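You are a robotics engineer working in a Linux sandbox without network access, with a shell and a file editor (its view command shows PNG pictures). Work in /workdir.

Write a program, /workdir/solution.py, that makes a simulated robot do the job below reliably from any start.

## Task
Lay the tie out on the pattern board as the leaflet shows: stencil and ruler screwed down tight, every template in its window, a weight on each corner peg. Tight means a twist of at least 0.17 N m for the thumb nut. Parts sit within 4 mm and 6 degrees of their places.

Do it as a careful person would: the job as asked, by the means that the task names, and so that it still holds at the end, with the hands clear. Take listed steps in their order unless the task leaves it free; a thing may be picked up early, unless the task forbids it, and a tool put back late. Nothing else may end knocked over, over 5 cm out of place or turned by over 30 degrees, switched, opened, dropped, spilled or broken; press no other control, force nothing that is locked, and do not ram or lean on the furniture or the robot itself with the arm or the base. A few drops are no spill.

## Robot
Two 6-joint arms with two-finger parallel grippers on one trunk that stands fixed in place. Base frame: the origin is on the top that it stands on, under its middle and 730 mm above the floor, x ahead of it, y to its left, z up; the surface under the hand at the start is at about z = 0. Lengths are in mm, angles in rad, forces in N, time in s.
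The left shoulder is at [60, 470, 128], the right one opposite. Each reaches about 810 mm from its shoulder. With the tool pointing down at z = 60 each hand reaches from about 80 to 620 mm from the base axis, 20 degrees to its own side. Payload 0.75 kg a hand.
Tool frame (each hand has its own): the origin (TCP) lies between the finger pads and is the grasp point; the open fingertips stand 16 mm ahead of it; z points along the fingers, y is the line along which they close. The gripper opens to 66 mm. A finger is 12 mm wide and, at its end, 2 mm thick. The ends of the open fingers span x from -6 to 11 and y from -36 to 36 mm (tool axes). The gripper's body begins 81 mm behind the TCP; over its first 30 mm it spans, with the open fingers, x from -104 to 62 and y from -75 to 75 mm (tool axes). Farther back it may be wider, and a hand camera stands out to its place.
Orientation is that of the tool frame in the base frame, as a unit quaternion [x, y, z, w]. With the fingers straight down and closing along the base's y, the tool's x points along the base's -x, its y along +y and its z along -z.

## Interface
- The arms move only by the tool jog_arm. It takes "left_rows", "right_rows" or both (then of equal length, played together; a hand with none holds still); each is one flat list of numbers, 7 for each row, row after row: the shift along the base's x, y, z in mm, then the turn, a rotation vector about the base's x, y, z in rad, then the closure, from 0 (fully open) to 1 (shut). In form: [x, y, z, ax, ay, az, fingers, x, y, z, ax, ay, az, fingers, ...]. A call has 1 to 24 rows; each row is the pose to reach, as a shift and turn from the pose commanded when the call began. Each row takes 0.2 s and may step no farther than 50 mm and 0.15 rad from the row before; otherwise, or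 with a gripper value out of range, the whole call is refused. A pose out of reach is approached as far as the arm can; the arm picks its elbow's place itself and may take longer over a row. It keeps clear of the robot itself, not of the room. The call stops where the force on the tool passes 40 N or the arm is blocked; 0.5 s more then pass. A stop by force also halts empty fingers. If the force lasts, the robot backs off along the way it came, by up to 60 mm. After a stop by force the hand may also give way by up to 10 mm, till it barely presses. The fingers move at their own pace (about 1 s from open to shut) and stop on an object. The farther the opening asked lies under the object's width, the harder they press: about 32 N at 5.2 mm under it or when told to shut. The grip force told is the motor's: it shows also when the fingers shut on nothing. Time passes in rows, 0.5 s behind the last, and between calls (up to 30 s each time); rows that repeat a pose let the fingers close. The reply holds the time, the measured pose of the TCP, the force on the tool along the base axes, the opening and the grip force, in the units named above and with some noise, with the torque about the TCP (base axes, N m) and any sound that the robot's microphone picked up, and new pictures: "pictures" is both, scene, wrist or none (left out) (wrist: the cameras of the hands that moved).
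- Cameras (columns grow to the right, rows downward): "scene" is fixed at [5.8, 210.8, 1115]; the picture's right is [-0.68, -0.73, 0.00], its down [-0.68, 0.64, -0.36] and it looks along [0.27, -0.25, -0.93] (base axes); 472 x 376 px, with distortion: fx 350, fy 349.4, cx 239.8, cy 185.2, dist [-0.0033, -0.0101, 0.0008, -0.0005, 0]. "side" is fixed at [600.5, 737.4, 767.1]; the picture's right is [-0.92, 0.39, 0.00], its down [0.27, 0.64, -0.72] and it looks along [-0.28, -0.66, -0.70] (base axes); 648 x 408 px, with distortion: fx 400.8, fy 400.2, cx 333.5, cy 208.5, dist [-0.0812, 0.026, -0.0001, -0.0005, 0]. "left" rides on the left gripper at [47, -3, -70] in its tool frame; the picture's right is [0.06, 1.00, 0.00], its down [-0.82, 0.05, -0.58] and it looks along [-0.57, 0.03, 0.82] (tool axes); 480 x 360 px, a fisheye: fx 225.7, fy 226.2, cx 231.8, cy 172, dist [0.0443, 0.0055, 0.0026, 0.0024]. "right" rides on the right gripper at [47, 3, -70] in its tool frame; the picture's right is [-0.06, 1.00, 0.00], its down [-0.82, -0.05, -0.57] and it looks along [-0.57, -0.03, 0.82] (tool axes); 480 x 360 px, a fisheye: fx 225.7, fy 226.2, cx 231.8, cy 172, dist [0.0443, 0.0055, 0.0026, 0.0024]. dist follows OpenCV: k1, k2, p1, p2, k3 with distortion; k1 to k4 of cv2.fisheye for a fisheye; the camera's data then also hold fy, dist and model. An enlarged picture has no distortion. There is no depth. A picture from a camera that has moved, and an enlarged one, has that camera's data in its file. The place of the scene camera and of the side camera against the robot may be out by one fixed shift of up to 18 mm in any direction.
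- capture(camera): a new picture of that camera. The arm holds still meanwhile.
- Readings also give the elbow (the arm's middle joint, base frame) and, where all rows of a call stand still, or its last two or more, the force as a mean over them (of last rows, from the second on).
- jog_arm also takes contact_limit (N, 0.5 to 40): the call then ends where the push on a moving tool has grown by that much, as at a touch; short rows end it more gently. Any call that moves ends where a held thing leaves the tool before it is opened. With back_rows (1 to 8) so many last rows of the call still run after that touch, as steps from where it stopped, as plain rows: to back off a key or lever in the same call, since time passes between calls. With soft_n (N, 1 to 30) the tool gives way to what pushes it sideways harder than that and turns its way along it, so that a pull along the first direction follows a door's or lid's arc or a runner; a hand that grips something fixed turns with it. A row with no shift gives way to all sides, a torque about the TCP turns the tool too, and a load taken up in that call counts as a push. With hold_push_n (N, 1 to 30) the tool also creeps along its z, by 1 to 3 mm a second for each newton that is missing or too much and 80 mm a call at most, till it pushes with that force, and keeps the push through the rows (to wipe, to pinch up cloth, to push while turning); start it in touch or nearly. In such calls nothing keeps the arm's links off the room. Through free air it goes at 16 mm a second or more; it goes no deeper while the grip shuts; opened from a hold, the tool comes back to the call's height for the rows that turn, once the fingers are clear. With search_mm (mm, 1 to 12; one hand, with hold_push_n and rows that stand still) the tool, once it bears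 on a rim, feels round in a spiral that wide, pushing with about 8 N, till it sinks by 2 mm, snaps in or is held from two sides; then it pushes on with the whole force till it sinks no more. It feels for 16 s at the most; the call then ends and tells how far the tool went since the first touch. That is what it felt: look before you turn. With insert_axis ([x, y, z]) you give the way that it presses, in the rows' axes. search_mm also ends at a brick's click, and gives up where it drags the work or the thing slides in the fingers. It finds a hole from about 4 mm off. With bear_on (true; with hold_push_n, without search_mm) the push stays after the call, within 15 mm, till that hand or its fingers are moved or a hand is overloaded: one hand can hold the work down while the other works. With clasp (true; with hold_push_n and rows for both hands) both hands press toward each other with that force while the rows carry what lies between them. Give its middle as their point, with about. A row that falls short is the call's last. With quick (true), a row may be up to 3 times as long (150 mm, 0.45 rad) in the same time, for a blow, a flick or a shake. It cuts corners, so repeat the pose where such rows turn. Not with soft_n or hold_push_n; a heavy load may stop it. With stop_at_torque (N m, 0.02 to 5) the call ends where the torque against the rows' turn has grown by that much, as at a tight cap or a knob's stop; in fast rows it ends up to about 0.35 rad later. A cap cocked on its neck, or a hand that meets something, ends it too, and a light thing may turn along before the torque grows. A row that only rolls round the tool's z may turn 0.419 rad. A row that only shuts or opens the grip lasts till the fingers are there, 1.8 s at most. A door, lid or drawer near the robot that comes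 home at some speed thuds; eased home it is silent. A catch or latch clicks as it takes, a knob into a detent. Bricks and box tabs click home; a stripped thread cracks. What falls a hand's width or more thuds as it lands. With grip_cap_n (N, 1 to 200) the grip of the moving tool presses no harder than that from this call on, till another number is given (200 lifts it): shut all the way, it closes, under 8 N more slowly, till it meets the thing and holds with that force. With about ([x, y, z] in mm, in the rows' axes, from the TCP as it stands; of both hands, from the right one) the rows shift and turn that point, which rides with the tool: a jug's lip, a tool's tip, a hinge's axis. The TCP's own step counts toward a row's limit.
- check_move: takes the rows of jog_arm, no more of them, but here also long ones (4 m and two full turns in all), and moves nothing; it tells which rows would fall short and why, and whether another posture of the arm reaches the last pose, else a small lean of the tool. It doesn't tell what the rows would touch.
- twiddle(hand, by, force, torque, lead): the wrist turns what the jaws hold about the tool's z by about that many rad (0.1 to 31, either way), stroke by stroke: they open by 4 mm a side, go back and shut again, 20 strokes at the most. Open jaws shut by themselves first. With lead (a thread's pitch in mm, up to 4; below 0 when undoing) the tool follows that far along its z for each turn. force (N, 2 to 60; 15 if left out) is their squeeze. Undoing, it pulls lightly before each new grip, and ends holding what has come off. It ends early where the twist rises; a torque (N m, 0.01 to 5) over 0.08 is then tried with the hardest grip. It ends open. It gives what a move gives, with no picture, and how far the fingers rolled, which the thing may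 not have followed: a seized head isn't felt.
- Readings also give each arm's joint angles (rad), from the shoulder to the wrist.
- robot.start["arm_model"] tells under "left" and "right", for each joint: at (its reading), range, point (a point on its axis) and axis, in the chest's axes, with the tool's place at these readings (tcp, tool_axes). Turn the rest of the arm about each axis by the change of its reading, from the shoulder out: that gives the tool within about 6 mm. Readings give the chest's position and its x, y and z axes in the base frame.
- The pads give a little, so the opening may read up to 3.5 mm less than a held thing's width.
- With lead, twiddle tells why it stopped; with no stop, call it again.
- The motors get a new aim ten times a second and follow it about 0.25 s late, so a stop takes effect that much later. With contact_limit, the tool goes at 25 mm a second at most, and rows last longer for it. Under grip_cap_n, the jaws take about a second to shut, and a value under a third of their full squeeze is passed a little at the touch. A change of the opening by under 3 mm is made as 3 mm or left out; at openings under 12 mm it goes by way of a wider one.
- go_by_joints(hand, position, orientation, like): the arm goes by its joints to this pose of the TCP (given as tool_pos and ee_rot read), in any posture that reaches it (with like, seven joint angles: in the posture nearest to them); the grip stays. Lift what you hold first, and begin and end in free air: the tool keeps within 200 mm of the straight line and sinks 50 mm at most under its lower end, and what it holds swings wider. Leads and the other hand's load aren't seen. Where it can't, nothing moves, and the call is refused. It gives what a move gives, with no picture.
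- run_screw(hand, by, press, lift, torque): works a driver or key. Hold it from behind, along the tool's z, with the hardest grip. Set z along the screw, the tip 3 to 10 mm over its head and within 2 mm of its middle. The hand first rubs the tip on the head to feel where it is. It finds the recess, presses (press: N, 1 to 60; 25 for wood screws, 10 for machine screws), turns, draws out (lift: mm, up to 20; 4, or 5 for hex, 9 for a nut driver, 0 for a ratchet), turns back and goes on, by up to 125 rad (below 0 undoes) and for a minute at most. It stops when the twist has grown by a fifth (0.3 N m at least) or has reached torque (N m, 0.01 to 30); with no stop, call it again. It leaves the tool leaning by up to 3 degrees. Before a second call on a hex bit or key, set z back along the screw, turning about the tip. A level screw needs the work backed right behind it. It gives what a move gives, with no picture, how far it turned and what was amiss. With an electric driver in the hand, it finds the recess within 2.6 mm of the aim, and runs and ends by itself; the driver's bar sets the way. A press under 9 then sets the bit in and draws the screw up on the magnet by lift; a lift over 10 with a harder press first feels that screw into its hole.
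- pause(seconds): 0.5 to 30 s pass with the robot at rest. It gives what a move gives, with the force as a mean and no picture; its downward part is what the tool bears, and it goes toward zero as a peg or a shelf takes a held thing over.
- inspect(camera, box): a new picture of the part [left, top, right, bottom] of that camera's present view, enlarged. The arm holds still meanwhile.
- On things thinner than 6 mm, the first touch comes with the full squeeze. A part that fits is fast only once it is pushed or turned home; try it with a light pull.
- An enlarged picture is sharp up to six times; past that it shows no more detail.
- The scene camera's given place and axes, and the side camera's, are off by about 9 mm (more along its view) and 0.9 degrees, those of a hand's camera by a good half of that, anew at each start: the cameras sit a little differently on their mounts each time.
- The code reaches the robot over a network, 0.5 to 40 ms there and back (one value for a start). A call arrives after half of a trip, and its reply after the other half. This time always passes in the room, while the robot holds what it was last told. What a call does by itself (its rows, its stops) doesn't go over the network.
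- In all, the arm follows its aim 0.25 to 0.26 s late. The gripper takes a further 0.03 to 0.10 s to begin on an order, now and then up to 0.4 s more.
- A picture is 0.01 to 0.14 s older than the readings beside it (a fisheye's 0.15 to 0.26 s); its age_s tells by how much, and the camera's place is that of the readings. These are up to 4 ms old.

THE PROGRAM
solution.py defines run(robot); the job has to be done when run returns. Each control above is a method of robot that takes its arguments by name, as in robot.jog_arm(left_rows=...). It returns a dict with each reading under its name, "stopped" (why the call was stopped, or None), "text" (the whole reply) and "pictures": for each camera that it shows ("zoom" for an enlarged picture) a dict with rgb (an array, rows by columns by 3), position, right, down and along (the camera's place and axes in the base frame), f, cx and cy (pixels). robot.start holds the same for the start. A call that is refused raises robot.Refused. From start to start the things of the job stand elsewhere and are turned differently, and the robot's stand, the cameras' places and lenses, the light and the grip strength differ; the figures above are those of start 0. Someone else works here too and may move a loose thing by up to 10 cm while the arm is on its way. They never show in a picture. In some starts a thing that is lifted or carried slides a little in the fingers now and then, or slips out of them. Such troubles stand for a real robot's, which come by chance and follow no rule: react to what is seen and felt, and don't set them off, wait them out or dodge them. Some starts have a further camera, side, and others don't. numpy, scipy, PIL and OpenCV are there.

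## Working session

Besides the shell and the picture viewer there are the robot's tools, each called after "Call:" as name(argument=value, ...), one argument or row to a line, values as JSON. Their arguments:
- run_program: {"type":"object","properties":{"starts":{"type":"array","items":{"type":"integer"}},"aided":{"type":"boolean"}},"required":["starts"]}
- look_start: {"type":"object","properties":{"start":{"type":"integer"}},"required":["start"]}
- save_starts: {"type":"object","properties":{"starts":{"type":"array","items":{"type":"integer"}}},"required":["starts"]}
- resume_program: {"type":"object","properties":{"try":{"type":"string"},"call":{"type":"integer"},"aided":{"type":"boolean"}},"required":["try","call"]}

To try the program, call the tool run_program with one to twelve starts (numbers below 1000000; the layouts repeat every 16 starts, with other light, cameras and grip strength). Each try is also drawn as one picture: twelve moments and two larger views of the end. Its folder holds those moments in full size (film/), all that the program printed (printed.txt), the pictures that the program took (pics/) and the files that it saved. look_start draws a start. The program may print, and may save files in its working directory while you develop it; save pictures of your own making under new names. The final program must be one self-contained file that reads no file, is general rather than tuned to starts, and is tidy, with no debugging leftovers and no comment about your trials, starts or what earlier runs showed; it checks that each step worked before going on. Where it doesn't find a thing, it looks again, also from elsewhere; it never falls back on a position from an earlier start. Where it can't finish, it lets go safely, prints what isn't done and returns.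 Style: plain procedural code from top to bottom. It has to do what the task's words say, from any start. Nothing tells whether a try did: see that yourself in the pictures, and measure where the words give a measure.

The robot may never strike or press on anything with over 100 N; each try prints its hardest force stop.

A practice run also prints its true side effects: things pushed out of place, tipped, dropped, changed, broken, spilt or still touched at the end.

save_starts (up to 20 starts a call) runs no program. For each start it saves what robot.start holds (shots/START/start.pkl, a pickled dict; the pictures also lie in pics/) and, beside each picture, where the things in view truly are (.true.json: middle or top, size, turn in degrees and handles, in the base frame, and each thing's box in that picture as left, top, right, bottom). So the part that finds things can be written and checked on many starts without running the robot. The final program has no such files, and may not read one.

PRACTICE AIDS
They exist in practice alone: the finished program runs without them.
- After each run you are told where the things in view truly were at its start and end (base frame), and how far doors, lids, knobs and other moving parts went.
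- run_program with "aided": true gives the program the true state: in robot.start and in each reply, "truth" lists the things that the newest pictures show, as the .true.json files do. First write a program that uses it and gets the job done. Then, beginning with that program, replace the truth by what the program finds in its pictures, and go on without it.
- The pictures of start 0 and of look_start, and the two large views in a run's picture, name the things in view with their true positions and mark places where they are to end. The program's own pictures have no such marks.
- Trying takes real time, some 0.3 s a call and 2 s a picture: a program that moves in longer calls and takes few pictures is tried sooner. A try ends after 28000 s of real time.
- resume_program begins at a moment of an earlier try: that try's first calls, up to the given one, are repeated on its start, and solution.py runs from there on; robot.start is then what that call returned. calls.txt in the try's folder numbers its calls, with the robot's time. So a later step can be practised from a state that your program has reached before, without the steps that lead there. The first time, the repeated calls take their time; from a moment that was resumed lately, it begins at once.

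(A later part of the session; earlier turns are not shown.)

```bash
cd /workdir; cat dev/p2_arm.py; cat dev/p4_handle.py
```

```text
# ---------------------------------------------------------------- the arms

JOINTS = [0, 1, 3, 4, 5, 6]
DOWN = frame(axes=np.diag([-1.0, 1.0, -1.0]))
WRIST, REACH, WIDEST = (0.0, 0.0, -200.0), 594.0, 66.0
JUMP = np.array([4, 7, 7, 7, 10, 8]) / 1000  # the least that a stuck joint moves
SHOULDER = np.eye(6)[1]


class Dropped(Exception):
    """The held part has left the fingers."""


def new_arm(robot, hand):
    """An arm's model. The right arm's joints are counted so that they turn as the left arm's do."""
    model, chest = robot.start['arm_model'][hand], np.array(robot.start['chest position'], float)
    points = np.array(model['point'])[JOINTS] + chest
    side = np.sign(points[1, 1])
    signs = np.array([side, 1, 1, side, 1, side])
    axes = unit(np.array(model['axis'])[JOINTS]) * signs[:, None]
    arm = SimpleNamespace(robot=robot, hand=hand, side=side, signs=signs, shoulder=points[1],
                          twists=np.c_[np.cross(points, axes), axes], zero=np.array(model['at'])[JOINTS] * signs,
                          home=frame(model['tcp'] + chest, squared(model['tool_axes'])),
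                          limits=np.sort(np.array(model['range'])[JOINTS] * signs[:, None]), offsets=np.zeros(6),
                          sag=np.array([0, 13, 10, 0, 0, 0]) / 1000, closure=0.0, held=None,
                          lens=robot.start['pictures'][hand])
    note(arm, robot.start)
    guess_command(arm)
    arm.white = white_of(arm.lens['rgb'])
    arm.mount = arm.given_mount = inv(arm.pose) @ read_pose(arm.lens)
    return arm


def chain(arm, angles):
    """The tool's pose at these joint angles, and the twist that each joint gives it."""
    pose, columns = np.eye(4), []
    for twist, motion in zip(arm.twists, screw(arm.twists * (angles - arm.zero)[:, None])):
        columns.append(adjoint(pose) @ twist)
        pose = pose @ motion
    return pose @ arm.home, np.array(columns).T


def solved(arm, pose, angles):
    """The joint angles near these that give this pose."""
    for _ in range(25):
        reached, jacobian = chain(arm, angles)
        step = np.linalg.lstsq(jacobian, twist_of(pose @ inv(reached)), rcond=1e-7)[0]
        angles = angles + step * min(1, 0.4 / (np.abs(step).max() + 1e-12))
        if np.abs(step).max() < 1e-4:
            break
    return angles


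def bearing(arm, point):
    return np.arctan2(point[1] - arm.shoulder[1], point[0] - arm.shoulder[0])


def posture(arm, pose):
    """The joint angles for a pose of the tool, or None where the arm can't take it with some room to spare."""
    wrist = carried(pose, WRIST)
    if not 160 < norm(wrist - arm.shoulder) < REACH:
        return None
    way = bearing(arm, wrist)
    angles = solved(arm, pose, np.array([-way, 0.2, 1.6, 0.0, 1.3, wrapped(yaw_of(pose @ DOWN) - way)]))
    read = angles - arm.offsets
    within = np.all(read > arm.limits[:, 0] + 0.1) and np.all(read < arm.limits[:, 1] - 0.1)
    if within and abs(read[3]) < 1.3 and read[4] > 0.25 and np.abs(chain(arm, angles)[0] - pose).max() < 0.01:
        return angles
    return None


def note(arm, reply):
    """Takes over a reply's readings. The pose reads finer than the joints, so the angles are taken from it."""
    hand = arm.hand
    read = frame(reply[hand + '_tool_pos'], Rotation.from_quat(reply[hand + '_ee_rot']).as_matrix())
    arm.angles = solved(arm, read, np.array(reply[hand + '_joint angles'])[JOINTS] * arm.signs)
    arm.pose = chain(arm, arm.angles + arm.offsets)[0]
    arm.opening = reply[hand + '_gripper_width']
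    return reply


def play(arm):
    """How far each joint's aim has to lead before friction lets it follow."""
    return np.array([5, 8.5 + 7 * arm.angles[1], 7, 2, 2, 5.5]) / 1000


def command_for(arm, aim):
    """The pose to command so that the joints, which sag under the arm's weight, come to this aim."""
    return chain(arm, aim - arm.sag - SHOULDER * 0.014 * aim[1])[0]


def guess_command(arm):
    arm.aim, arm.command, arm.adrift = arm.angles, command_for(arm, arm.angles), True


def fix_command(arm):
    """Makes the commanded pose known again after the start or a stop. The hand has to be in free air."""
    if arm.adrift:
        guess_command(arm)
        position = arm.command[:3, 3].tolist()
        orientation = Rotation.from_matrix(arm.command[:3, :3]).as_quat().tolist()
        like = np.insert(arm.angles * arm.signs, 2, 0).tolist()
        with suppress(arm.robot.Refused):
            note(arm, arm.robot.go_by_joints(hand=arm.hand, position=position, orientation=orientation, like=like))
            arm.adrift = False


def jog(arm, aims, **options):
    """Sends the joints' aims, row by row. Rows count from the pose last commanded, so that one is kept track of."""
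    path = [arm.aim]
    for aim in aims:
        before, after = command_for(arm, path[-1]), command_for(arm, aim)
        most = 0.41 if len(path) > 1 and np.array_equal(aim[:5], path[-1][:5]) else 0.14
        steps = int(max(norm((after - before)[:3, 3]) / 45, norm(turn_of(after @ inv(before))) / most))
        path += [*np.linspace(path[-1], aim, steps + 2)[1:]]
    for first in range(1, len(path), 24):
        rows = []
        for aim in path[first:first + 24]:
            pose = command_for(arm, aim)
            rows += [*(pose - arm.command)[:3, 3], *turn_of(pose @ inv(arm.command)), arm.closure]
        reply = note(arm, arm.robot.jog_arm(**{arm.hand + '_rows': [float(value) for value in rows]}, **options))
        arm.aim, arm.command = aim, pose
        if reply['stopped'] or 'out of reach' in reply['text']:
            guess_command(arm)
            break
    if arm.held and (arm.opening < 3 or 'left the tool' in (reply['stopped'] or '')):
        raise Dropped
    return reply


def learn(arm, overshoot):
    arm.sag, arm.aim = arm.sag + overshoot, arm.aim + overshoot


def route(arm, pose, step):
    """Joint angles, as they read, along a way to a pose that bends round the shoulder."""
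    start, end = arm.angles + arm.offsets, posture(arm, pose)
    if end is None or norm((pose - arm.pose)[:3]) < 10 and norm(turn_of(pose @ inv(arm.pose))) < 0.3:
        end = solved(arm, pose, start)
    ends = np.array([(norm(p[:2] - arm.shoulder[:2]), bearing(arm, p), p[2]) for p in (arm.pose[:3, 3], pose[:3, 3])])
    length = norm((ends[1] - ends[0]) * [1, ends[:, 0].max(), 1])
    spin = max(norm(turn_of(pose @ inv(arm.pose))), abs((end - start) @ [-1, 0, 0, 0, 0, 1]), np.abs(end - start).max())
    count = int(max(length / step, spin / 0.1)) + 1
    path = []
    for share in np.arange(1, count + 1) / count:
        angles = start + share * (end - start)
        radius, way, z = ends[0] + share * (ends[1] - ends[0])
        place = (arm.shoulder[0] + radius * np.cos(way), arm.shoulder[1] + radius * np.sin(way), z)
        path.append(solved(arm, frame(place, chain(arm, angles)[0][:3, :3]), angles) - arm.offsets)


def move(arm, pose, step=30.0, **options):
    """Moves the tool to a pose, each joint's aim leading by its play."""
    path = route(arm, pose, step)
    way = np.diff(np.vstack([arm.angles, path]), axis=0)
    aims = path + play(arm) * np.clip(way * len(path) / 0.008, -1, 1)
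    reply = jog(arm, np.vstack([aims, aims[-1:]]), **options)
    if not reply['stopped']:
        learn(arm, 0.4 * np.clip(arm.angles - path[-1], -0.02, 0.02))
    return reply


def miss(arm, pose):
    """How far the tool is from a pose: sideways, in height, in yaw and in tilt."""
    shift, spin = (pose - arm.pose)[:3, 3], np.degrees(turn_of(pose @ inv(arm.pose)))
    return np.array([norm(shift[:2]), abs(shift[2]), abs(spin[2]), norm(spin[:2])])


def settle(arm, pose, within=(1.2, 1.5, 1.5, 1.5), tries=8):
    """Closes in on a pose. The joints stick and then jump, so only those are driven that promise to help."""
    if norm((pose - arm.pose)[:3, 3]) > 9 or max(miss(arm, pose)[2:]) > 3:
        move(arm, pose)
    scale = 1 / np.array([within[0], within[0], within[1], *np.radians([within[3], within[3], within[2]])])
    for _ in range(tries):
        if np.all(miss(arm, pose) < within):
            return True
        jacobian = scale[:, None] * adjoint(frame(-arm.pose[:3, 3])) @ chain(arm, arm.angles + arm.offsets)[1]
        error = scale * np.r_[(pose - arm.pose)[:3, 3], turn_of(pose @ inv(arm.pose))]
        choices = []
        for number in range(1, 64):
            columns = jacobian * (number >> np.arange(6) & 1)
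            steps = np.linalg.solve(columns.T @ columns + 100 * np.eye(6), columns.T @ error)
            choices.append((norm(error - columns @ steps) ** 2 + norm(columns * 0.0022) ** 2, number, steps))
        steps = np.clip(min(choices)[2], -0.06, 0.06)
        start, way = arm.angles, np.sign(steps)
        back = start - way * (np.abs(steps) < JUMP) * (JUMP + play(arm))
        if jog(arm, [back] * int(np.any(back != start)) + [start + steps + way * play(arm)] * 2)['stopped']:
            break
        learn(arm, 0.4 * np.clip(arm.angles - start - steps, -0.02, 0.02))
    return bool(np.all(miss(arm, pose) < within))


def set_fingers(arm, opening, **options):
    arm.closure = float(np.clip(1 - opening / WIDEST, 0, 1))
    return jog(arm, [arm.aim] * 3, **options)


def pointing(x, y, z, yaw, lean=(0.0, 0.0)):
    """A pose of the tool that points down, or leans by a turn about a level axis."""
    return frame((x, y, z), turn([*lean, 0]) @ turn(EZ * yaw)) @ DOWN


def rest(arm):
    move(arm, pointing(arm.shoulder[0] + 250, arm.shoulder[1], 230, 0))
    fix_command(arm)


def look(arm, at=None, radius=0.0):
    """A picture of the hand's camera, enlarged round a point if one is given."""
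    eye = arm.pose @ arm.mount
    if at is None:
        picture = arm.robot.capture(camera=arm.hand)['pictures'][arm.hand]
    else:
        point = carried(inv(eye), at)
        half = np.clip(arm.lens['f'] * radius / norm(point), 40, 150)
        middle = np.clip(project(arm.lens, point), half, np.array(arm.lens['rgb'].shape[1::-1]) - half)
        box = [int(value) for value in (*(middle - half), *(middle + half))]
        picture = arm.robot.inspect(camera=arm.hand, box=box)['pictures']['zoom']
    return dict(prepared(picture, arm.white, [placed(finger_shape(arm.opening), inv(arm.mount))]), eye=eye)


# ---------------------------------------------------------------- calibration

# What may be off: the board's pose; then for each arm its joints' zeros and its camera's mount.
BOARD_DOUBT = np.r_[20, 20, 0.3, np.radians([0.1, 0.1, 2])]
ARM_DOUBT = np.r_[np.radians([1.2, 1, 1, 3, 2, 3]), 6, 6, 11, np.radians([0.6, 0.6, 0.6])]
# A place in the board's axes, and the tool's roll and leans there.
CALIBRATION_STANDS = ((-50, 100, 130, 0, 0, 0), (-40, 110, 90, -1.3, 0, 0), (-20, 90, 80, -2.4, 0, 0),
                      (-10, 20, 140, -2.2, 0.5, 0), (-60, 150, 200, -0.6, -0.1, 0.25), (-20, 0, 110, 0, 0.5, -0.3),
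                      (-90, 170, 90, 0.2, -0.2, 0), (-80, 60, 160, 1.0, 0.2, 0.3), (-40, 60, 80, 1.3, 0.1, -0.2),
                      (10, 70, 70, 2.4, 0.1, 0), (20, 130, 100, 1.9, 0.3, 0), (-60, 40, 70, 0.8, 0, 0))


def expected(job, arm, angles):
    """Where the hand's camera should see the board (without angles: its fingers), and how the errors move that."""
    slope, first = np.zeros((6, 30)), 6 if arm.side > 0 else 18
    slope[:, first + 6:first + 12] = -np.eye(6)
    if angles is None:
        return inv(arm.mount), slope
    tool, jacobian = chain(arm, angles + arm.offsets)
    back = inv(tool @ arm.mount)
    slope[:, :6], slope[:, first:first + 6] = adjoint(back @ job.board), -adjoint(back) @ jacobian
    return back @ job.board, slope


def adjust(job):
    """Finds the errors that explain all sightings best."""
    for _ in range(3):
        normal = np.diag(np.r_[BOARD_DOUBT, ARM_DOUBT, ARM_DOUBT] ** -2)
        pull = -normal @ job.errors
        for arm, angles, seen, firmness in job.sightings:
            pose, slope = expected(job, arm, angles)
            off = twist_of(seen @ inv(pose))
            misfit = off @ inv(inv(firmness) + slope @ job.spread @ slope.T) @ off
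            weighted = slope.T @ firmness / (1 + misfit / 30)
            normal, pull = normal + weighted @ slope, pull + weighted @ off
        job.errors = job.errors + np.linalg.solve(normal, pull)
        job.board = job.first_board @ screw(job.errors[:6])
        for arm, errors in zip(job.arms, job.errors[6:].reshape(2, 12)):
            arm.offsets, arm.mount = errors[:6], arm.given_mount @ screw(errors[6:])
            arm.pose = chain(arm, arm.angles + arm.offsets)[0]
    job.spread = inv(normal)


def take_sighting(job, arm, of_fingers=False):
    """Adds a view of the board or of the fingers to the calibration. Tells whether it was good enough."""
    view, angles = look(arm), None if of_fingers else arm.angles
    pose, slope = expected(job, arm, angles)
    slack = doubt(inv(arm.mount), 0.3, 0.4 if of_fingers else 0.1)
    spread = 2 * slope @ job.spread @ slope.T + 9 * slack
    if of_fingers:
        found = search(dict(view, blockers=[]), dict(finger_shape(arm.opening), hulls=[]), pose, spread)
    else:
        found = search(view, SHAPES['board'], pose, spread)
    if found['share'] > 0.62 and found['count'] > 40:
        job.sightings.append((arm, angles, found['pose'], inv(inv(found['told'] + inv(100 * spread)) + slack)))
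        adjust(job)
        return True
    return False


def over_board(job, arm, x, y, z, spin, out=0.0, aside=0.0):
    """A pose over the arm's half of the board, rolled and leaning against the way in which the arm reaches."""
    place = carried(job.board, (x, arm.side * y, z))
    way = bearing(arm, place)
    return pointing(*place, way + arm.side * spin, (turn(EZ * way) @ [aside, -out, 0])[:2])


def calibrate(job, arm):
    """Finds the camera's mount from the fingers against the white board, and the joints' zeros from views of it."""
    good = 0
    for y, spin, opening in ((90, 0.0, 66), (110, -0.4, 40), (100, 0.3, 54), (120, -0.2, 30)):
        if good < 2:
            move(arm, over_board(job, arm, -50, y, 70, spin))
            set_fingers(arm, opening)
            good += take_sighting(job, arm, of_fingers=True)
    set_fingers(arm, WIDEST)
    views = 0
    for stand in CALIBRATION_STANDS:
        pose = over_board(job, arm, *stand)
        if posture(arm, pose) is not None:
            move(arm, pose)
            set_fingers(arm, WIDEST)
            views += take_sighting(job, arm)
    rest(arm)
    return good > 0 and views >= 5

# ---------------------------------------------------------------- the job and the search for its parts

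TEMPLATE_ORDER = ('blue', 'red', 'orange', 'purple', 'yellow', 'teal', 'pink')
# Where the left hand looks from, as x, y and yaw; the right hand's stands are mirrored.
LOOKOUTS = ((300, 250, 0.0), (440, 250, 0.0), (140, 250, 0.0),
            (300, 40, -1.0), (420, 430, 1.0), (270, 470, 2.4), (170, 100, 1.5))
BOARD_LOOKOUTS = ((290, 60, -1.0), (330, 150, 0.0), (250, 20, -2.4))
< truncated lines 318-390 >
...turn found['share'] > 0.52 and found['count'] > 40 and found['merit'] > 0.2


def close_up(arm, kind, place, margin):
    return look(arm) if RADIUS_OF[kind] > 100 else look(arm, place, RADIUS_OF[kind] + margin)


def levelled(kind, pose):
    """A round part's pose, spun about its axis so that its y is level; the ruler's, so that it needs no half turn."""
    if kind == 'ruler':
        return pose @ flat(0, 0, 0, np.pi * (pose[0, 0] < 0))
    return pose @ flat(0, 0, 0, np.arctan2(pose[2, 1], pose[2, 0])) if kind in ROUND else pose


def behind(view, shape, pose):
    """The view with one more shape that may hide what is looked for."""
    return dict(view, blockers=view['blockers'] + [placed(shape, inv(view['eye']) @ pose)])


def assembly(job):
    """The board with the parts that are done, as one shape."""
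    pieces = [SHAPES['board']]
    for part in job.parts:
        if part.done:
            shape, stride = placed(SHAPES[part.kind], part.seat), 5 if part.kind in WINDOWS else 1
            pieces.append(blind(shape) if part.kind in ROUND else only(shape, slice(None, None, stride)))
    return joined(*pieces)


def move_board(job, pose):
    job.board = flat(*pose[:2, 3], BOARD_TOP, yaw_of(pose))
    for part in job.parts:
        if part.done:
            part.pose = job.board @ part.seat


def follow_board(job, view, near):
    """The board lies loose, so it is sighted anew wherever the hand works on it. Gives its pose as seen, or None."""
    shape, back = assembly(job), inv(view['eye'])
    pivot = back @ frame(near[:3, 3])
    best = fit(view, shape, back @ job.board, doubt(pivot, (2, 2, 0.8), (0.25, 0.25, 0.7)))
    for shift, degrees, below in ((6, 2.5, 0.7), (25, 6, 0.6)):
        if best['share'] < below:
            found = search(view, shape, back @ job.board, doubt(pivot, (shift, shift, 0.8), (0.25, 0.25, degrees)))
            best = found if found['count'] > 1.1 * best['count'] else best
    board = view['eye'] @ best['pose']
    dbg('sighted',best['share'],best['count'],(board@inv(job.board)@near-near)[:3,3],np.degrees(turn_of(inv(job.board)@board)))
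    job.board_lost = best['share'] < (0.5 if norm((board @ inv(job.board) @ near - near)[:2, 3]) < 5 else 0.65)
    if job.board_lost:
        return None
    if best['count'] < 40:
        return job.board
    move_board(job, board)
    return board


def regain_board(job):
    """Looks all round the board's last place for it."""
    shape, views = assembly(job), lookouts(job, job.arms, BOARD_LOOKOUTS)
    while job.board_lost and (outlook := next(views, None)):
        view = outlook[1]
        poses = [inv(view['eye']) @ frame((x, y, 0)) @ job.board for x, y in product((0, -65, 65), repeat=2)]
        best = best_of(search(view, shape, pose, doubt(pose, (25, 25, 0.8), (0.25, 0.25, 9))) for pose in poses)
        dbg('regain',best['share'],best['count'],best['merit'],(view['eye']@best['pose'])[:3,3],np.degrees(yaw_of(view['eye']@best['pose'])))
        if best['share'] > 0.62 and best['count'] > 100:
            move_board(job, view['eye'] @ best['pose'])
            job.board_lost = False


def spot(job, arm, view):
    """Looks closely at each patch that has the tint of a missing part and isn't a known one."""
    eye = view['eye'][:3, 3]
    for kind in sorted({part.kind for part in job.parts if part.pose is None}):
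        kin = [part for part in job.parts if part.kind == kind]
        for place in patches(view, kind, np.r_[eye[:2], 14.0], 330):
            if on_board(job, place):
                place = eye + (place - eye) * (eye[2] - BOARD_TOP - 14) / (eye[2] - place[2])
            missing = [part for part in kin if part.pose is None]
            if missing and all(norm((place - part.pose[:3, 3])[:2]) > 20 for part in kin if part.pose is not None):
                close = view if RADIUS_OF[kind] > 100 else close_up(arm, kind, place, 20)
                found = recognise(behind(close, assembly(job), job.board), kind, place)
                dbg('spot',kind,place,found['share'],found['count'],found['merit'],np.degrees(tilt_of(found['pose'])),found['pose'][:3,3])
                missing[0].pose = levelled(kind, found['pose']) if convincing(found) else None


def survey(job, arms):
    """Looks for the parts whose places aren't known, from ever more stands."""
    for stands in (LOOKOUTS[:3], LOOKOUTS[3:]):
        views = lookouts(job, arms, stands)
        while any(part.pose is None for part in job.parts) and (outlook := next(views, None)):
            spot(job, *outlook)


def seek(job, arm, part):
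    """Looks for a part that was last known under the hand: from right above first, then from elsewhere."""
    part.pose = None
    for level in (130, 210):
        if part.pose is None and posture(arm, above(arm.pose, level - arm.pose[2, 3])) is not None:
            rise(arm, level)
            set_fingers(arm, WIDEST)
            view = look(arm)
            if on_board(job, arm.pose[:3, 3]):
                follow_board(job, view, arm.pose)
            spot(job, arm, view)
    survey(job, sorted(job.arms, key=lambda other: other is not arm))


# ---------------------------------------------------------------- choosing grips

# Points on the hand in the tool frame: its rail, the bracket on one side and the camera on the other.
HAND = np.array([*product((-40, -2, 35), np.linspace(-75, 75, 7), (-81, -170)),
                 *product((-104, -72), (-30, 0, 30), (-81, -170)), *product([66], (-10, 10), (-60, -90))])
QUARTERS, TWELFTHS = np.arange(4) * np.pi / 2, np.arange(12) * np.pi / 6


def nearness(job, points, but=None):
    """How near each point is to the nearest known part, seen from above."""
    return np.min([norm((points - part.pose[:3, 3])[:, :2], axis=1) - RADIUS_OF[part.kind]
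                   for part in job.parts if part.pose is not None and part is not but] + [np.full(len(points), 999)], 0)


def room(job, arm, pose):
    """How far the hand and what it holds stay from what is on the table, the arm's foot, the trunk and the leaflet."""
    points = carried(pose, HAND)
    gap = (points[:, 2] - np.where(on_board(job, points, 20), 56, np.where(nearness(job, points) < 20, 40, 18))).min()
    if arm.held:
        points = np.vstack([points, carried(pose @ arm.hold, BODIES[arm.held.kind][0][0])])
    x, y, z = carried(inv(job.board), points).T
    return min(gap, norm((points - arm.shoulder)[:, :2], axis=1).min() - 85, norm(points[:, :2], axis=1).min() - 48,
               np.maximum(140 + 0.5 * z - x, np.abs(y) - 220).min())


def strain(job, arm, pose):
    """How awkward a pose is for an arm; infinite where it can't be taken."""
    gap = room(job, arm, pose)
    angles = posture(arm, pose) if gap > 0 else None
    if angles is None:
        return np.inf
    stretch = norm(carried(pose, WRIST) - arm.shoulder)
    return (max(0, (stretch - 555) / 30, (230 - stretch) / 50) ** 2 + max(0, 1 - gap / 30) + (angles[5] / 2.4) ** 4
            + (tilt_of(pose @ DOWN) / 0.35) ** 2)


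def grips(kind, tilt=0.0):
    """The poses of the tool in the part's axes in which the part can be held, each with the width between the pads."""
    def grip(x, y, z, yaw, lean=0.0, depth=5.0):
        return pointing(x, y, z, yaw) @ frame(axes=turn(EY * lean)) @ frame((-PAD_X, 0, depth - TIP))

    leans = (0, 0.2, -0.2, 0.38, -0.38)
    if kind in WINDOWS:
        return [(grip(0, 0, 15.5, yaw, lean, 5 - 4 * abs(lean)), width)
                for yaw, width in zip(QUARTERS, (10, 14) * 2) for lean in leans]
    if kind == 'stencil':
        return [(grip(*STENCIL_HANDLE, 13, yaw, lean, 5 - 4 * abs(lean)), 32)
                for yaw in QUARTERS[::2] for lean in leans]
    if kind == 'ruler':
        return [(grip(0, 0, 3, yaw), 45) for yaw in QUARTERS[1::2]]
    if kind == 'weight':
        return [(grip(0, 0, 4.5, yaw, lean, 5 - 5 * abs(lean)), 50) for yaw in TWELFTHS for lean in leans]
    if tilt < 0.3:
        return [(grip(0, 0, 9, yaw, lean), NUT_WIDTH) for yaw in TWELFTHS for lean in leans]
    return [(frame(EZ * 10, turn(EY * (tilt - lean))) @ grip(0, 0, 0, yaw, depth=4), NUT_WIDTH)
            for yaw in QUARTERS[::2] for lean in (0.65, 0.55, 0.45, 0.3, 0.15, 0, -0.2, -0.4)]


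def cheapest(options):
    return min(options, key=lambda option: option[0], default=(np.inf, None, None, None))


def easiest(job, arm, kind, pose, grip):
    """The least strain with which an arm can put a part there in this grip, and the part's pose for it."""
    options = [flat(*pose[:3, 3], yaw) @ frame(axes=pose[:3, :3]) for yaw in (TWELFTHS if kind in ROUND else [0])]
    return cheapest((strain(job, arm, option @ grip), option) for option in options)


def taking(job, arm, part, pose, grip, width):
    """How awkward it is to take a part in a grip. Near neighbours, a lean on a thin rim and failed tries count too."""
    tool = pose @ grip
    fingers = carried(tool, [(PAD_X, side * (width / 2 + 12), TIP) for side in (-1, 1)])
    crowding = np.clip(1 - nearness(job, fingers, part).min() / 12, 0, 2) * (part.kind in ROUND)
    repeats = sum(norm((tool - failed)[:3, 3]) < 15 and abs(tool[:3, 1] @ failed[:3, 1]) > 0.8 for failed in job.failed)
    shallow = 20 * tilt_of(grip @ DOWN) * (part.kind == 'weight')
    return strain(job, arm, tool) / 2 + crowding + shallow + 0.7 * repeats


def best_grip(job, arms, part, pose, goal):
    """The cost, arm, grip and width with which a part is best brought from one pose to another."""
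    options, endings = [], {}
    for arm in arms:
        for number, (grip, width) in enumerate(grips(part.kind)):
            key = (arm.hand, round(grip[2, 0], 2) if part.kind in ROUND else number)
            if key not in endings:
                endings[key] = easiest(job, arm, part.kind, goal, grip)[0]
            if endings[key] < np.inf:
                options.append((endings[key] + taking(job, arm, part, pose, grip, width), arm, grip, width))
    return cheapest(options)


def free_spot(job, part, spots):
    """The first of these places that has room for a part, or else the roomiest."""
    gaps = np.minimum(nearness(job, np.array(spots, float), part), RADIUS_OF[part.kind] + 30)
    return spots[gaps.argmax()]


# ---------------------------------------------------------------- picking up and setting down

CLEAR = 64.0  # the height at which things pass over everything on the table


def travel(job, arm, pose):
    """Goes to a pose over the top of everything on the table, by a way that leaves room."""
    def lifted(pose):
        low = lowest(arm.held.kind, pose @ arm.hold) if arm.held else pose[2, 3] - TIP - 10
        return above(pose, max(0, CLEAR - low))

    if norm((pose - arm.pose)[:2, 3]) > 12 or max(miss(arm, pose)[2:]) > 10:
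        rise(arm, lifted(arm.pose)[2, 3])
        fix_command(arm)
        end = lifted(pose)
        if min(room(job, arm, chain(arm, angles + arm.offsets)[0]) for angles in route(arm, end, 30)) < 0:
            hub = (330, arm.side * 250, max(arm.pose[2, 3], end[2, 3]))
            move(arm, frame(hub, arm.pose[:3, :3]))
            move(arm, frame(hub, end[:3, :3]))
        move(arm, end)
    if miss(arm, pose)[1] > 4:
        move(arm, pose, 15)


def measure_hold(arm):
    """Sees how the held part sits in the hand. It may have slid along the pads or swung between them."""
    kind, back = arm.held.kind, inv(arm.mount)
    view = close_up(arm, kind, carried(arm.pose @ arm.hold, EZ * 5), 8)
    pads, taken, swing = back @ frame((PAD_X, 0, TIP - 5)), back @ arm.first_hold, min(0.12, 5 / RADIUS_OF[kind])
    shape = SHAPES['fallen nut' if kind == 'nut' and tilt_of(arm.hold @ DOWN) > 0.3 else kind]
    spread, scored = doubt(pads, (1.5, 0.7, 2.5), (0.7, 3, 0.7)), []
    for x, z, pitch in product((0, -3, 3), (0, 2.5, 5, 8), (0, -swing, swing)):
        found = fit(view, shape, taken, spread, 8, pads @ frame((x, 0, z), turn(EY * pitch)) @ inv(pads) @ taken)
        slip = twist_of(found['pose'] @ inv(taken))
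        scored.append((0.008 * slip @ inv(spread) @ slip - found['merit'], found))
    found = cheapest(scored)[1]
    tw=twist_of(inv(pads)@found['pose']@inv(taken)@pads); dbg('hold',found['share'],found['count'],found['merit'],tw[:3],np.degrees(tw[3:]))  # dev
    if found['share'] > 0.4:
        arm.hold = arm.mount @ found['pose']


def locate(job, arm, part):
    """Measures a part from close by. Tells whether it still lies about as it did; if it is gone, it is sought."""
    before = part.pose
    place = carried(before, EZ * (10 if part.kind == 'nut' else 5))
    found = recognise(behind(close_up(arm, part.kind, place, 15), assembly(job), job.board), part.kind, place, [before])
    dbg('locate',part.kind,found['share'],found['count'],found['merit'],found['pose'][:3,3],(found['pose']-before)[:3,3],np.degrees(tilt_of(found['pose'])))
    if not convincing(found):
        seek(job, arm, part)
        return False
    spins = TWELFTHS if part.kind in ROUND else [0]
    poses = [levelled(part.kind, found['pose']) @ flat(0, 0, 0, spin) for spin in spins]
    change, part.pose = cheapest((norm(turn_of(pose @ inv(before))), pose) for pose in poses)
    if change > 0.45:
        part.pose = poses[0]
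    return change <= 0.45


def pick(job, arm, part, grip, width):
    """Takes a part in a grip and lifts it. Tells whether the hand has it."""
    make_way(job, arm)
    travel(job, arm, above(part.pose @ grip, 55))
    set_fingers(arm, width + 18, grip_cap_n=200)
    if not locate(job, arm, part) or strain(job, arm, part.pose @ grip) == np.inf:
        return False
    tool = part.pose @ grip
    settle(arm, tool @ frame(-EZ * 20), (2, 3, 2, 2.5), 4)
    move(arm, tool, 7, contact_limit=6)
    settle(arm, tool, (1.5, 1.2, 1.5, 1.5), 6)
    dbg('at grip',miss(arm,tool))
    if max(miss(arm, tool)[:2]) < 3.5:
        set_fingers(arm, 0)
    dbg('closed',arm.opening,miss(arm,tool))
    if not -3 < arm.opening - width < 2:
        job.failed.append(tool)
        set_fingers(arm, width + 18)
        move(arm, arm.pose @ frame(-EZ * 25), 8)
        return False
    left_over = twist_of(inv(arm.pose) @ tool) * [1, 0, 1, 0, 1, 0]
    arm.held, arm.hold = part, screw(left_over) @ inv(grip)
    arm.first_hold = arm.hold
    move(arm, above(arm.pose, 25), 8)
    return True


def ease(arm):
    """Takes the push off whatever the tool bears on."""
    jog(arm, [arm.angles - SHOULDER * play(arm) / 2] * 2)


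def let_go(arm, spare):
    ease(arm)
    arm.held.pose, arm.held = levelled(arm.held.kind, arm.pose @ arm.hold), None
    set_fingers(arm, arm.opening + spare)
    move(arm, arm.pose @ frame(-EZ * 22), 7)


def set_down(job, arm, pose):
    """Lowers the held part to a pose till it touches, and lets go."""
    travel(job, arm, above(pose @ inv(arm.hold), 14))
    measure_hold(arm)
    tool = pose @ inv(arm.hold)
    settle(arm, above(tool, 6), (2, 2, 3, 2), 2)
    move(arm, above(tool, -2), 4, contact_limit=4)
    dbg('set down',(arm.pose@arm.hold-pose)[:3,3])
    let_go(arm, 14)
```

```bash
cd /workdir; sed -n 1,85p dev/p3_find.py
```

```text
# ---------------------------------------------------------------- finding parts

def body(*solids, holes=()):
    return [(corners, 1) for corners in solids] + [(corners, 0) for corners in holes]


# Each kind of part as convex bodies and holes, its tint, and the area that it covers from above.
BODIES = {colour: body(raised(window - centroid(window), 0, 8), raised(rectangle(7, 5), 8, HANDLE_TOP))
          for colour, window in WINDOWS.items()}
BODIES['board'] = body(raised(rectangle(*BOARD_HALF), 0))
BODIES['ruler'] = body(raised(rectangle(22.5, 120), 0, RULER_THICK))
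BODIES['stencil'] = body(raised(rectangle(88, 120), 0, STENCIL_THICK), holes=[raised(w, 3) for w in WINDOWS.values()])
BODIES['nut'] = body(NUT_HEAD, NUT_COLLAR)
BODIES['weight'] = body(raised(circle(25), 0, WEIGHT_THICK), holes=[raised(circle(9), 4)])
TINT_OF = {'board': 'pale', 'stencil': 'green', 'nut': 'brass'}
AREA_OF = {kind: ConvexHull(pieces[0][0][:, :2]).volume for kind, pieces in BODIES.items()}
AREA_OF['stencil'] -= sum(ConvexHull(window).volume for window in WINDOWS.values())
RADIUS_OF = {kind: norm(pieces[0][0][:, :2], axis=1).max() for kind, pieces in BODIES.items()}
ROUND = ('nut', 'weight')
REST_TOP = 17.0
TABLE = ((10, -620), (570, 620))


def disc(radius):
    return cv2.getStructuringElement(cv2.MORPH_ELLIPSE, (2 * max(1, int(round(radius))) + 1,) * 2)


def rings(rgb, seen, cell):
    """Marks where a level map has edges that run round like a weight's rim and hole."""
    down, right = np.gradient(cv2.GaussianBlur(np.log(rgb[..., 1] + 20), (0, 0), 1.2 / cell))
    slope = (down + 1j * right) / cell
    way = seen * slope ** 2 / (np.abs(slope) ** 2 + 0.012 ** 2)
    steps = np.arange(-int(28 / cell), int(28 / cell) + 1) * cell
    out = steps[:, None] + 1j * steps + 1e-6
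    band = np.exp(-(np.abs(out) - 25) ** 2 / 3) + np.exp(-(np.abs(out) - 9) ** 2 / 3)
    kernel = band / band.sum() * (out / np.abs(out)) ** 2
    score = sum(cv2.filter2D(part(way), -1, part(kernel)) for part in (np.real, np.imag))
    peaks = ((score > 0.45) & (score == cv2.dilate(score, disc(12 / cell)))).astype(np.uint8)
    return cv2.dilate(peaks, disc(25 / cell)) * 1.0 - cv2.dilate(peaks, disc(9 / cell))


def from_above(view, kind, middle, reach, cell):
    """A level map round a point: up to 1 where the picture has the part's tint, to -1 where not, 0 where unseen."""
    steps = np.arange(-int(reach / cell), int(reach / cell) + 1) * cell
    places = np.stack(np.meshgrid(middle[0] + steps, middle[1] + steps, middle[2], indexing='ij'), -1)[:, :, 0]
    points = carried(inv(view['eye']), places)
    pixels = project(view, points)
    seen = inside(view, pixels, 2) & (points[..., 2] > 0) & (unit(view['eye'][:3, 3] - places)[..., 2] > 0.6)
    for blocker in view['blockers']:
        seen[seen] = ~crossed(blocker, np.zeros(3), points[seen])
    rgb = sampled(view['image'], pixels)
    if kind == 'weight':
        like = rings(rgb, seen, cell)
    elif kind == 'ruler':
        green = np.log((rgb[..., 1] + 8) ** 2 / (rgb[..., 0] + 8) / (rgb[..., 2] + 8))
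        narrow = cv2.morphologyEx(green, cv2.MORPH_TOPHAT, disc(5 / cell)) > 0.13
        stripe = narrow & seen & (green > 0.16) & (rgb[..., 1] > rgb[..., 0])
        like = cv2.erode(cv2.dilate(stripe.astype(np.uint8), disc(16 / cell)), disc(9 / cell)) * 1.0
    else:
        like = likeness(rgb, TINT_OF.get(kind, kind))
    return ((2 * like - 1) * seen).astype(np.float32), places


def patches(view, kind, middle, reach):
    """The places round a point where the picture has a patch of the part's tint and about its size, nearest first."""
    like, places = from_above(view, kind, middle, reach, 2.0)
    mask = (like > 0) & np.all((places[..., :2] > TABLE[0]) & (places[..., :2] < TABLE[1]), -1)
    mask = cv2.morphologyEx(mask.astype(np.uint8), cv2.MORPH_CLOSE, np.ones((3, 3)))
    mask = cv2.morphologyEx(mask, cv2.MORPH_OPEN, disc(2))
    _, _, stats, centres = cv2.connectedComponentsWithStats(mask)
    found = [places[0, 0] + [2 * row, 2 * column, 0] for (column, row), area in zip(centres[1:], stats[1:, 4])
             if min(0.35 * AREA_OF[kind], 4000) < 4 * area < 2.2 * AREA_OF[kind]]
    return sorted(found, key=lambda place: norm(place - middle))


def stances(kind, tilts):
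    """The ways in which a part may lie at these tilts."""
    yaws = [0] if kind in ROUND else np.radians(np.arange(0, 360, 12 if kind in WINDOWS else 4))
    ways = np.radians(np.arange(0, 360, 15 if kind in ROUND else 45))
    return [turn(turn(EZ * way) @ EX * np.radians(tilt)) @ turn(EZ * yaw)
            for tilt in tilts for way in (ways if tilt % 180 else [0]) for yaw in yaws]


def likely_poses(view, kind, place, tilts):
```

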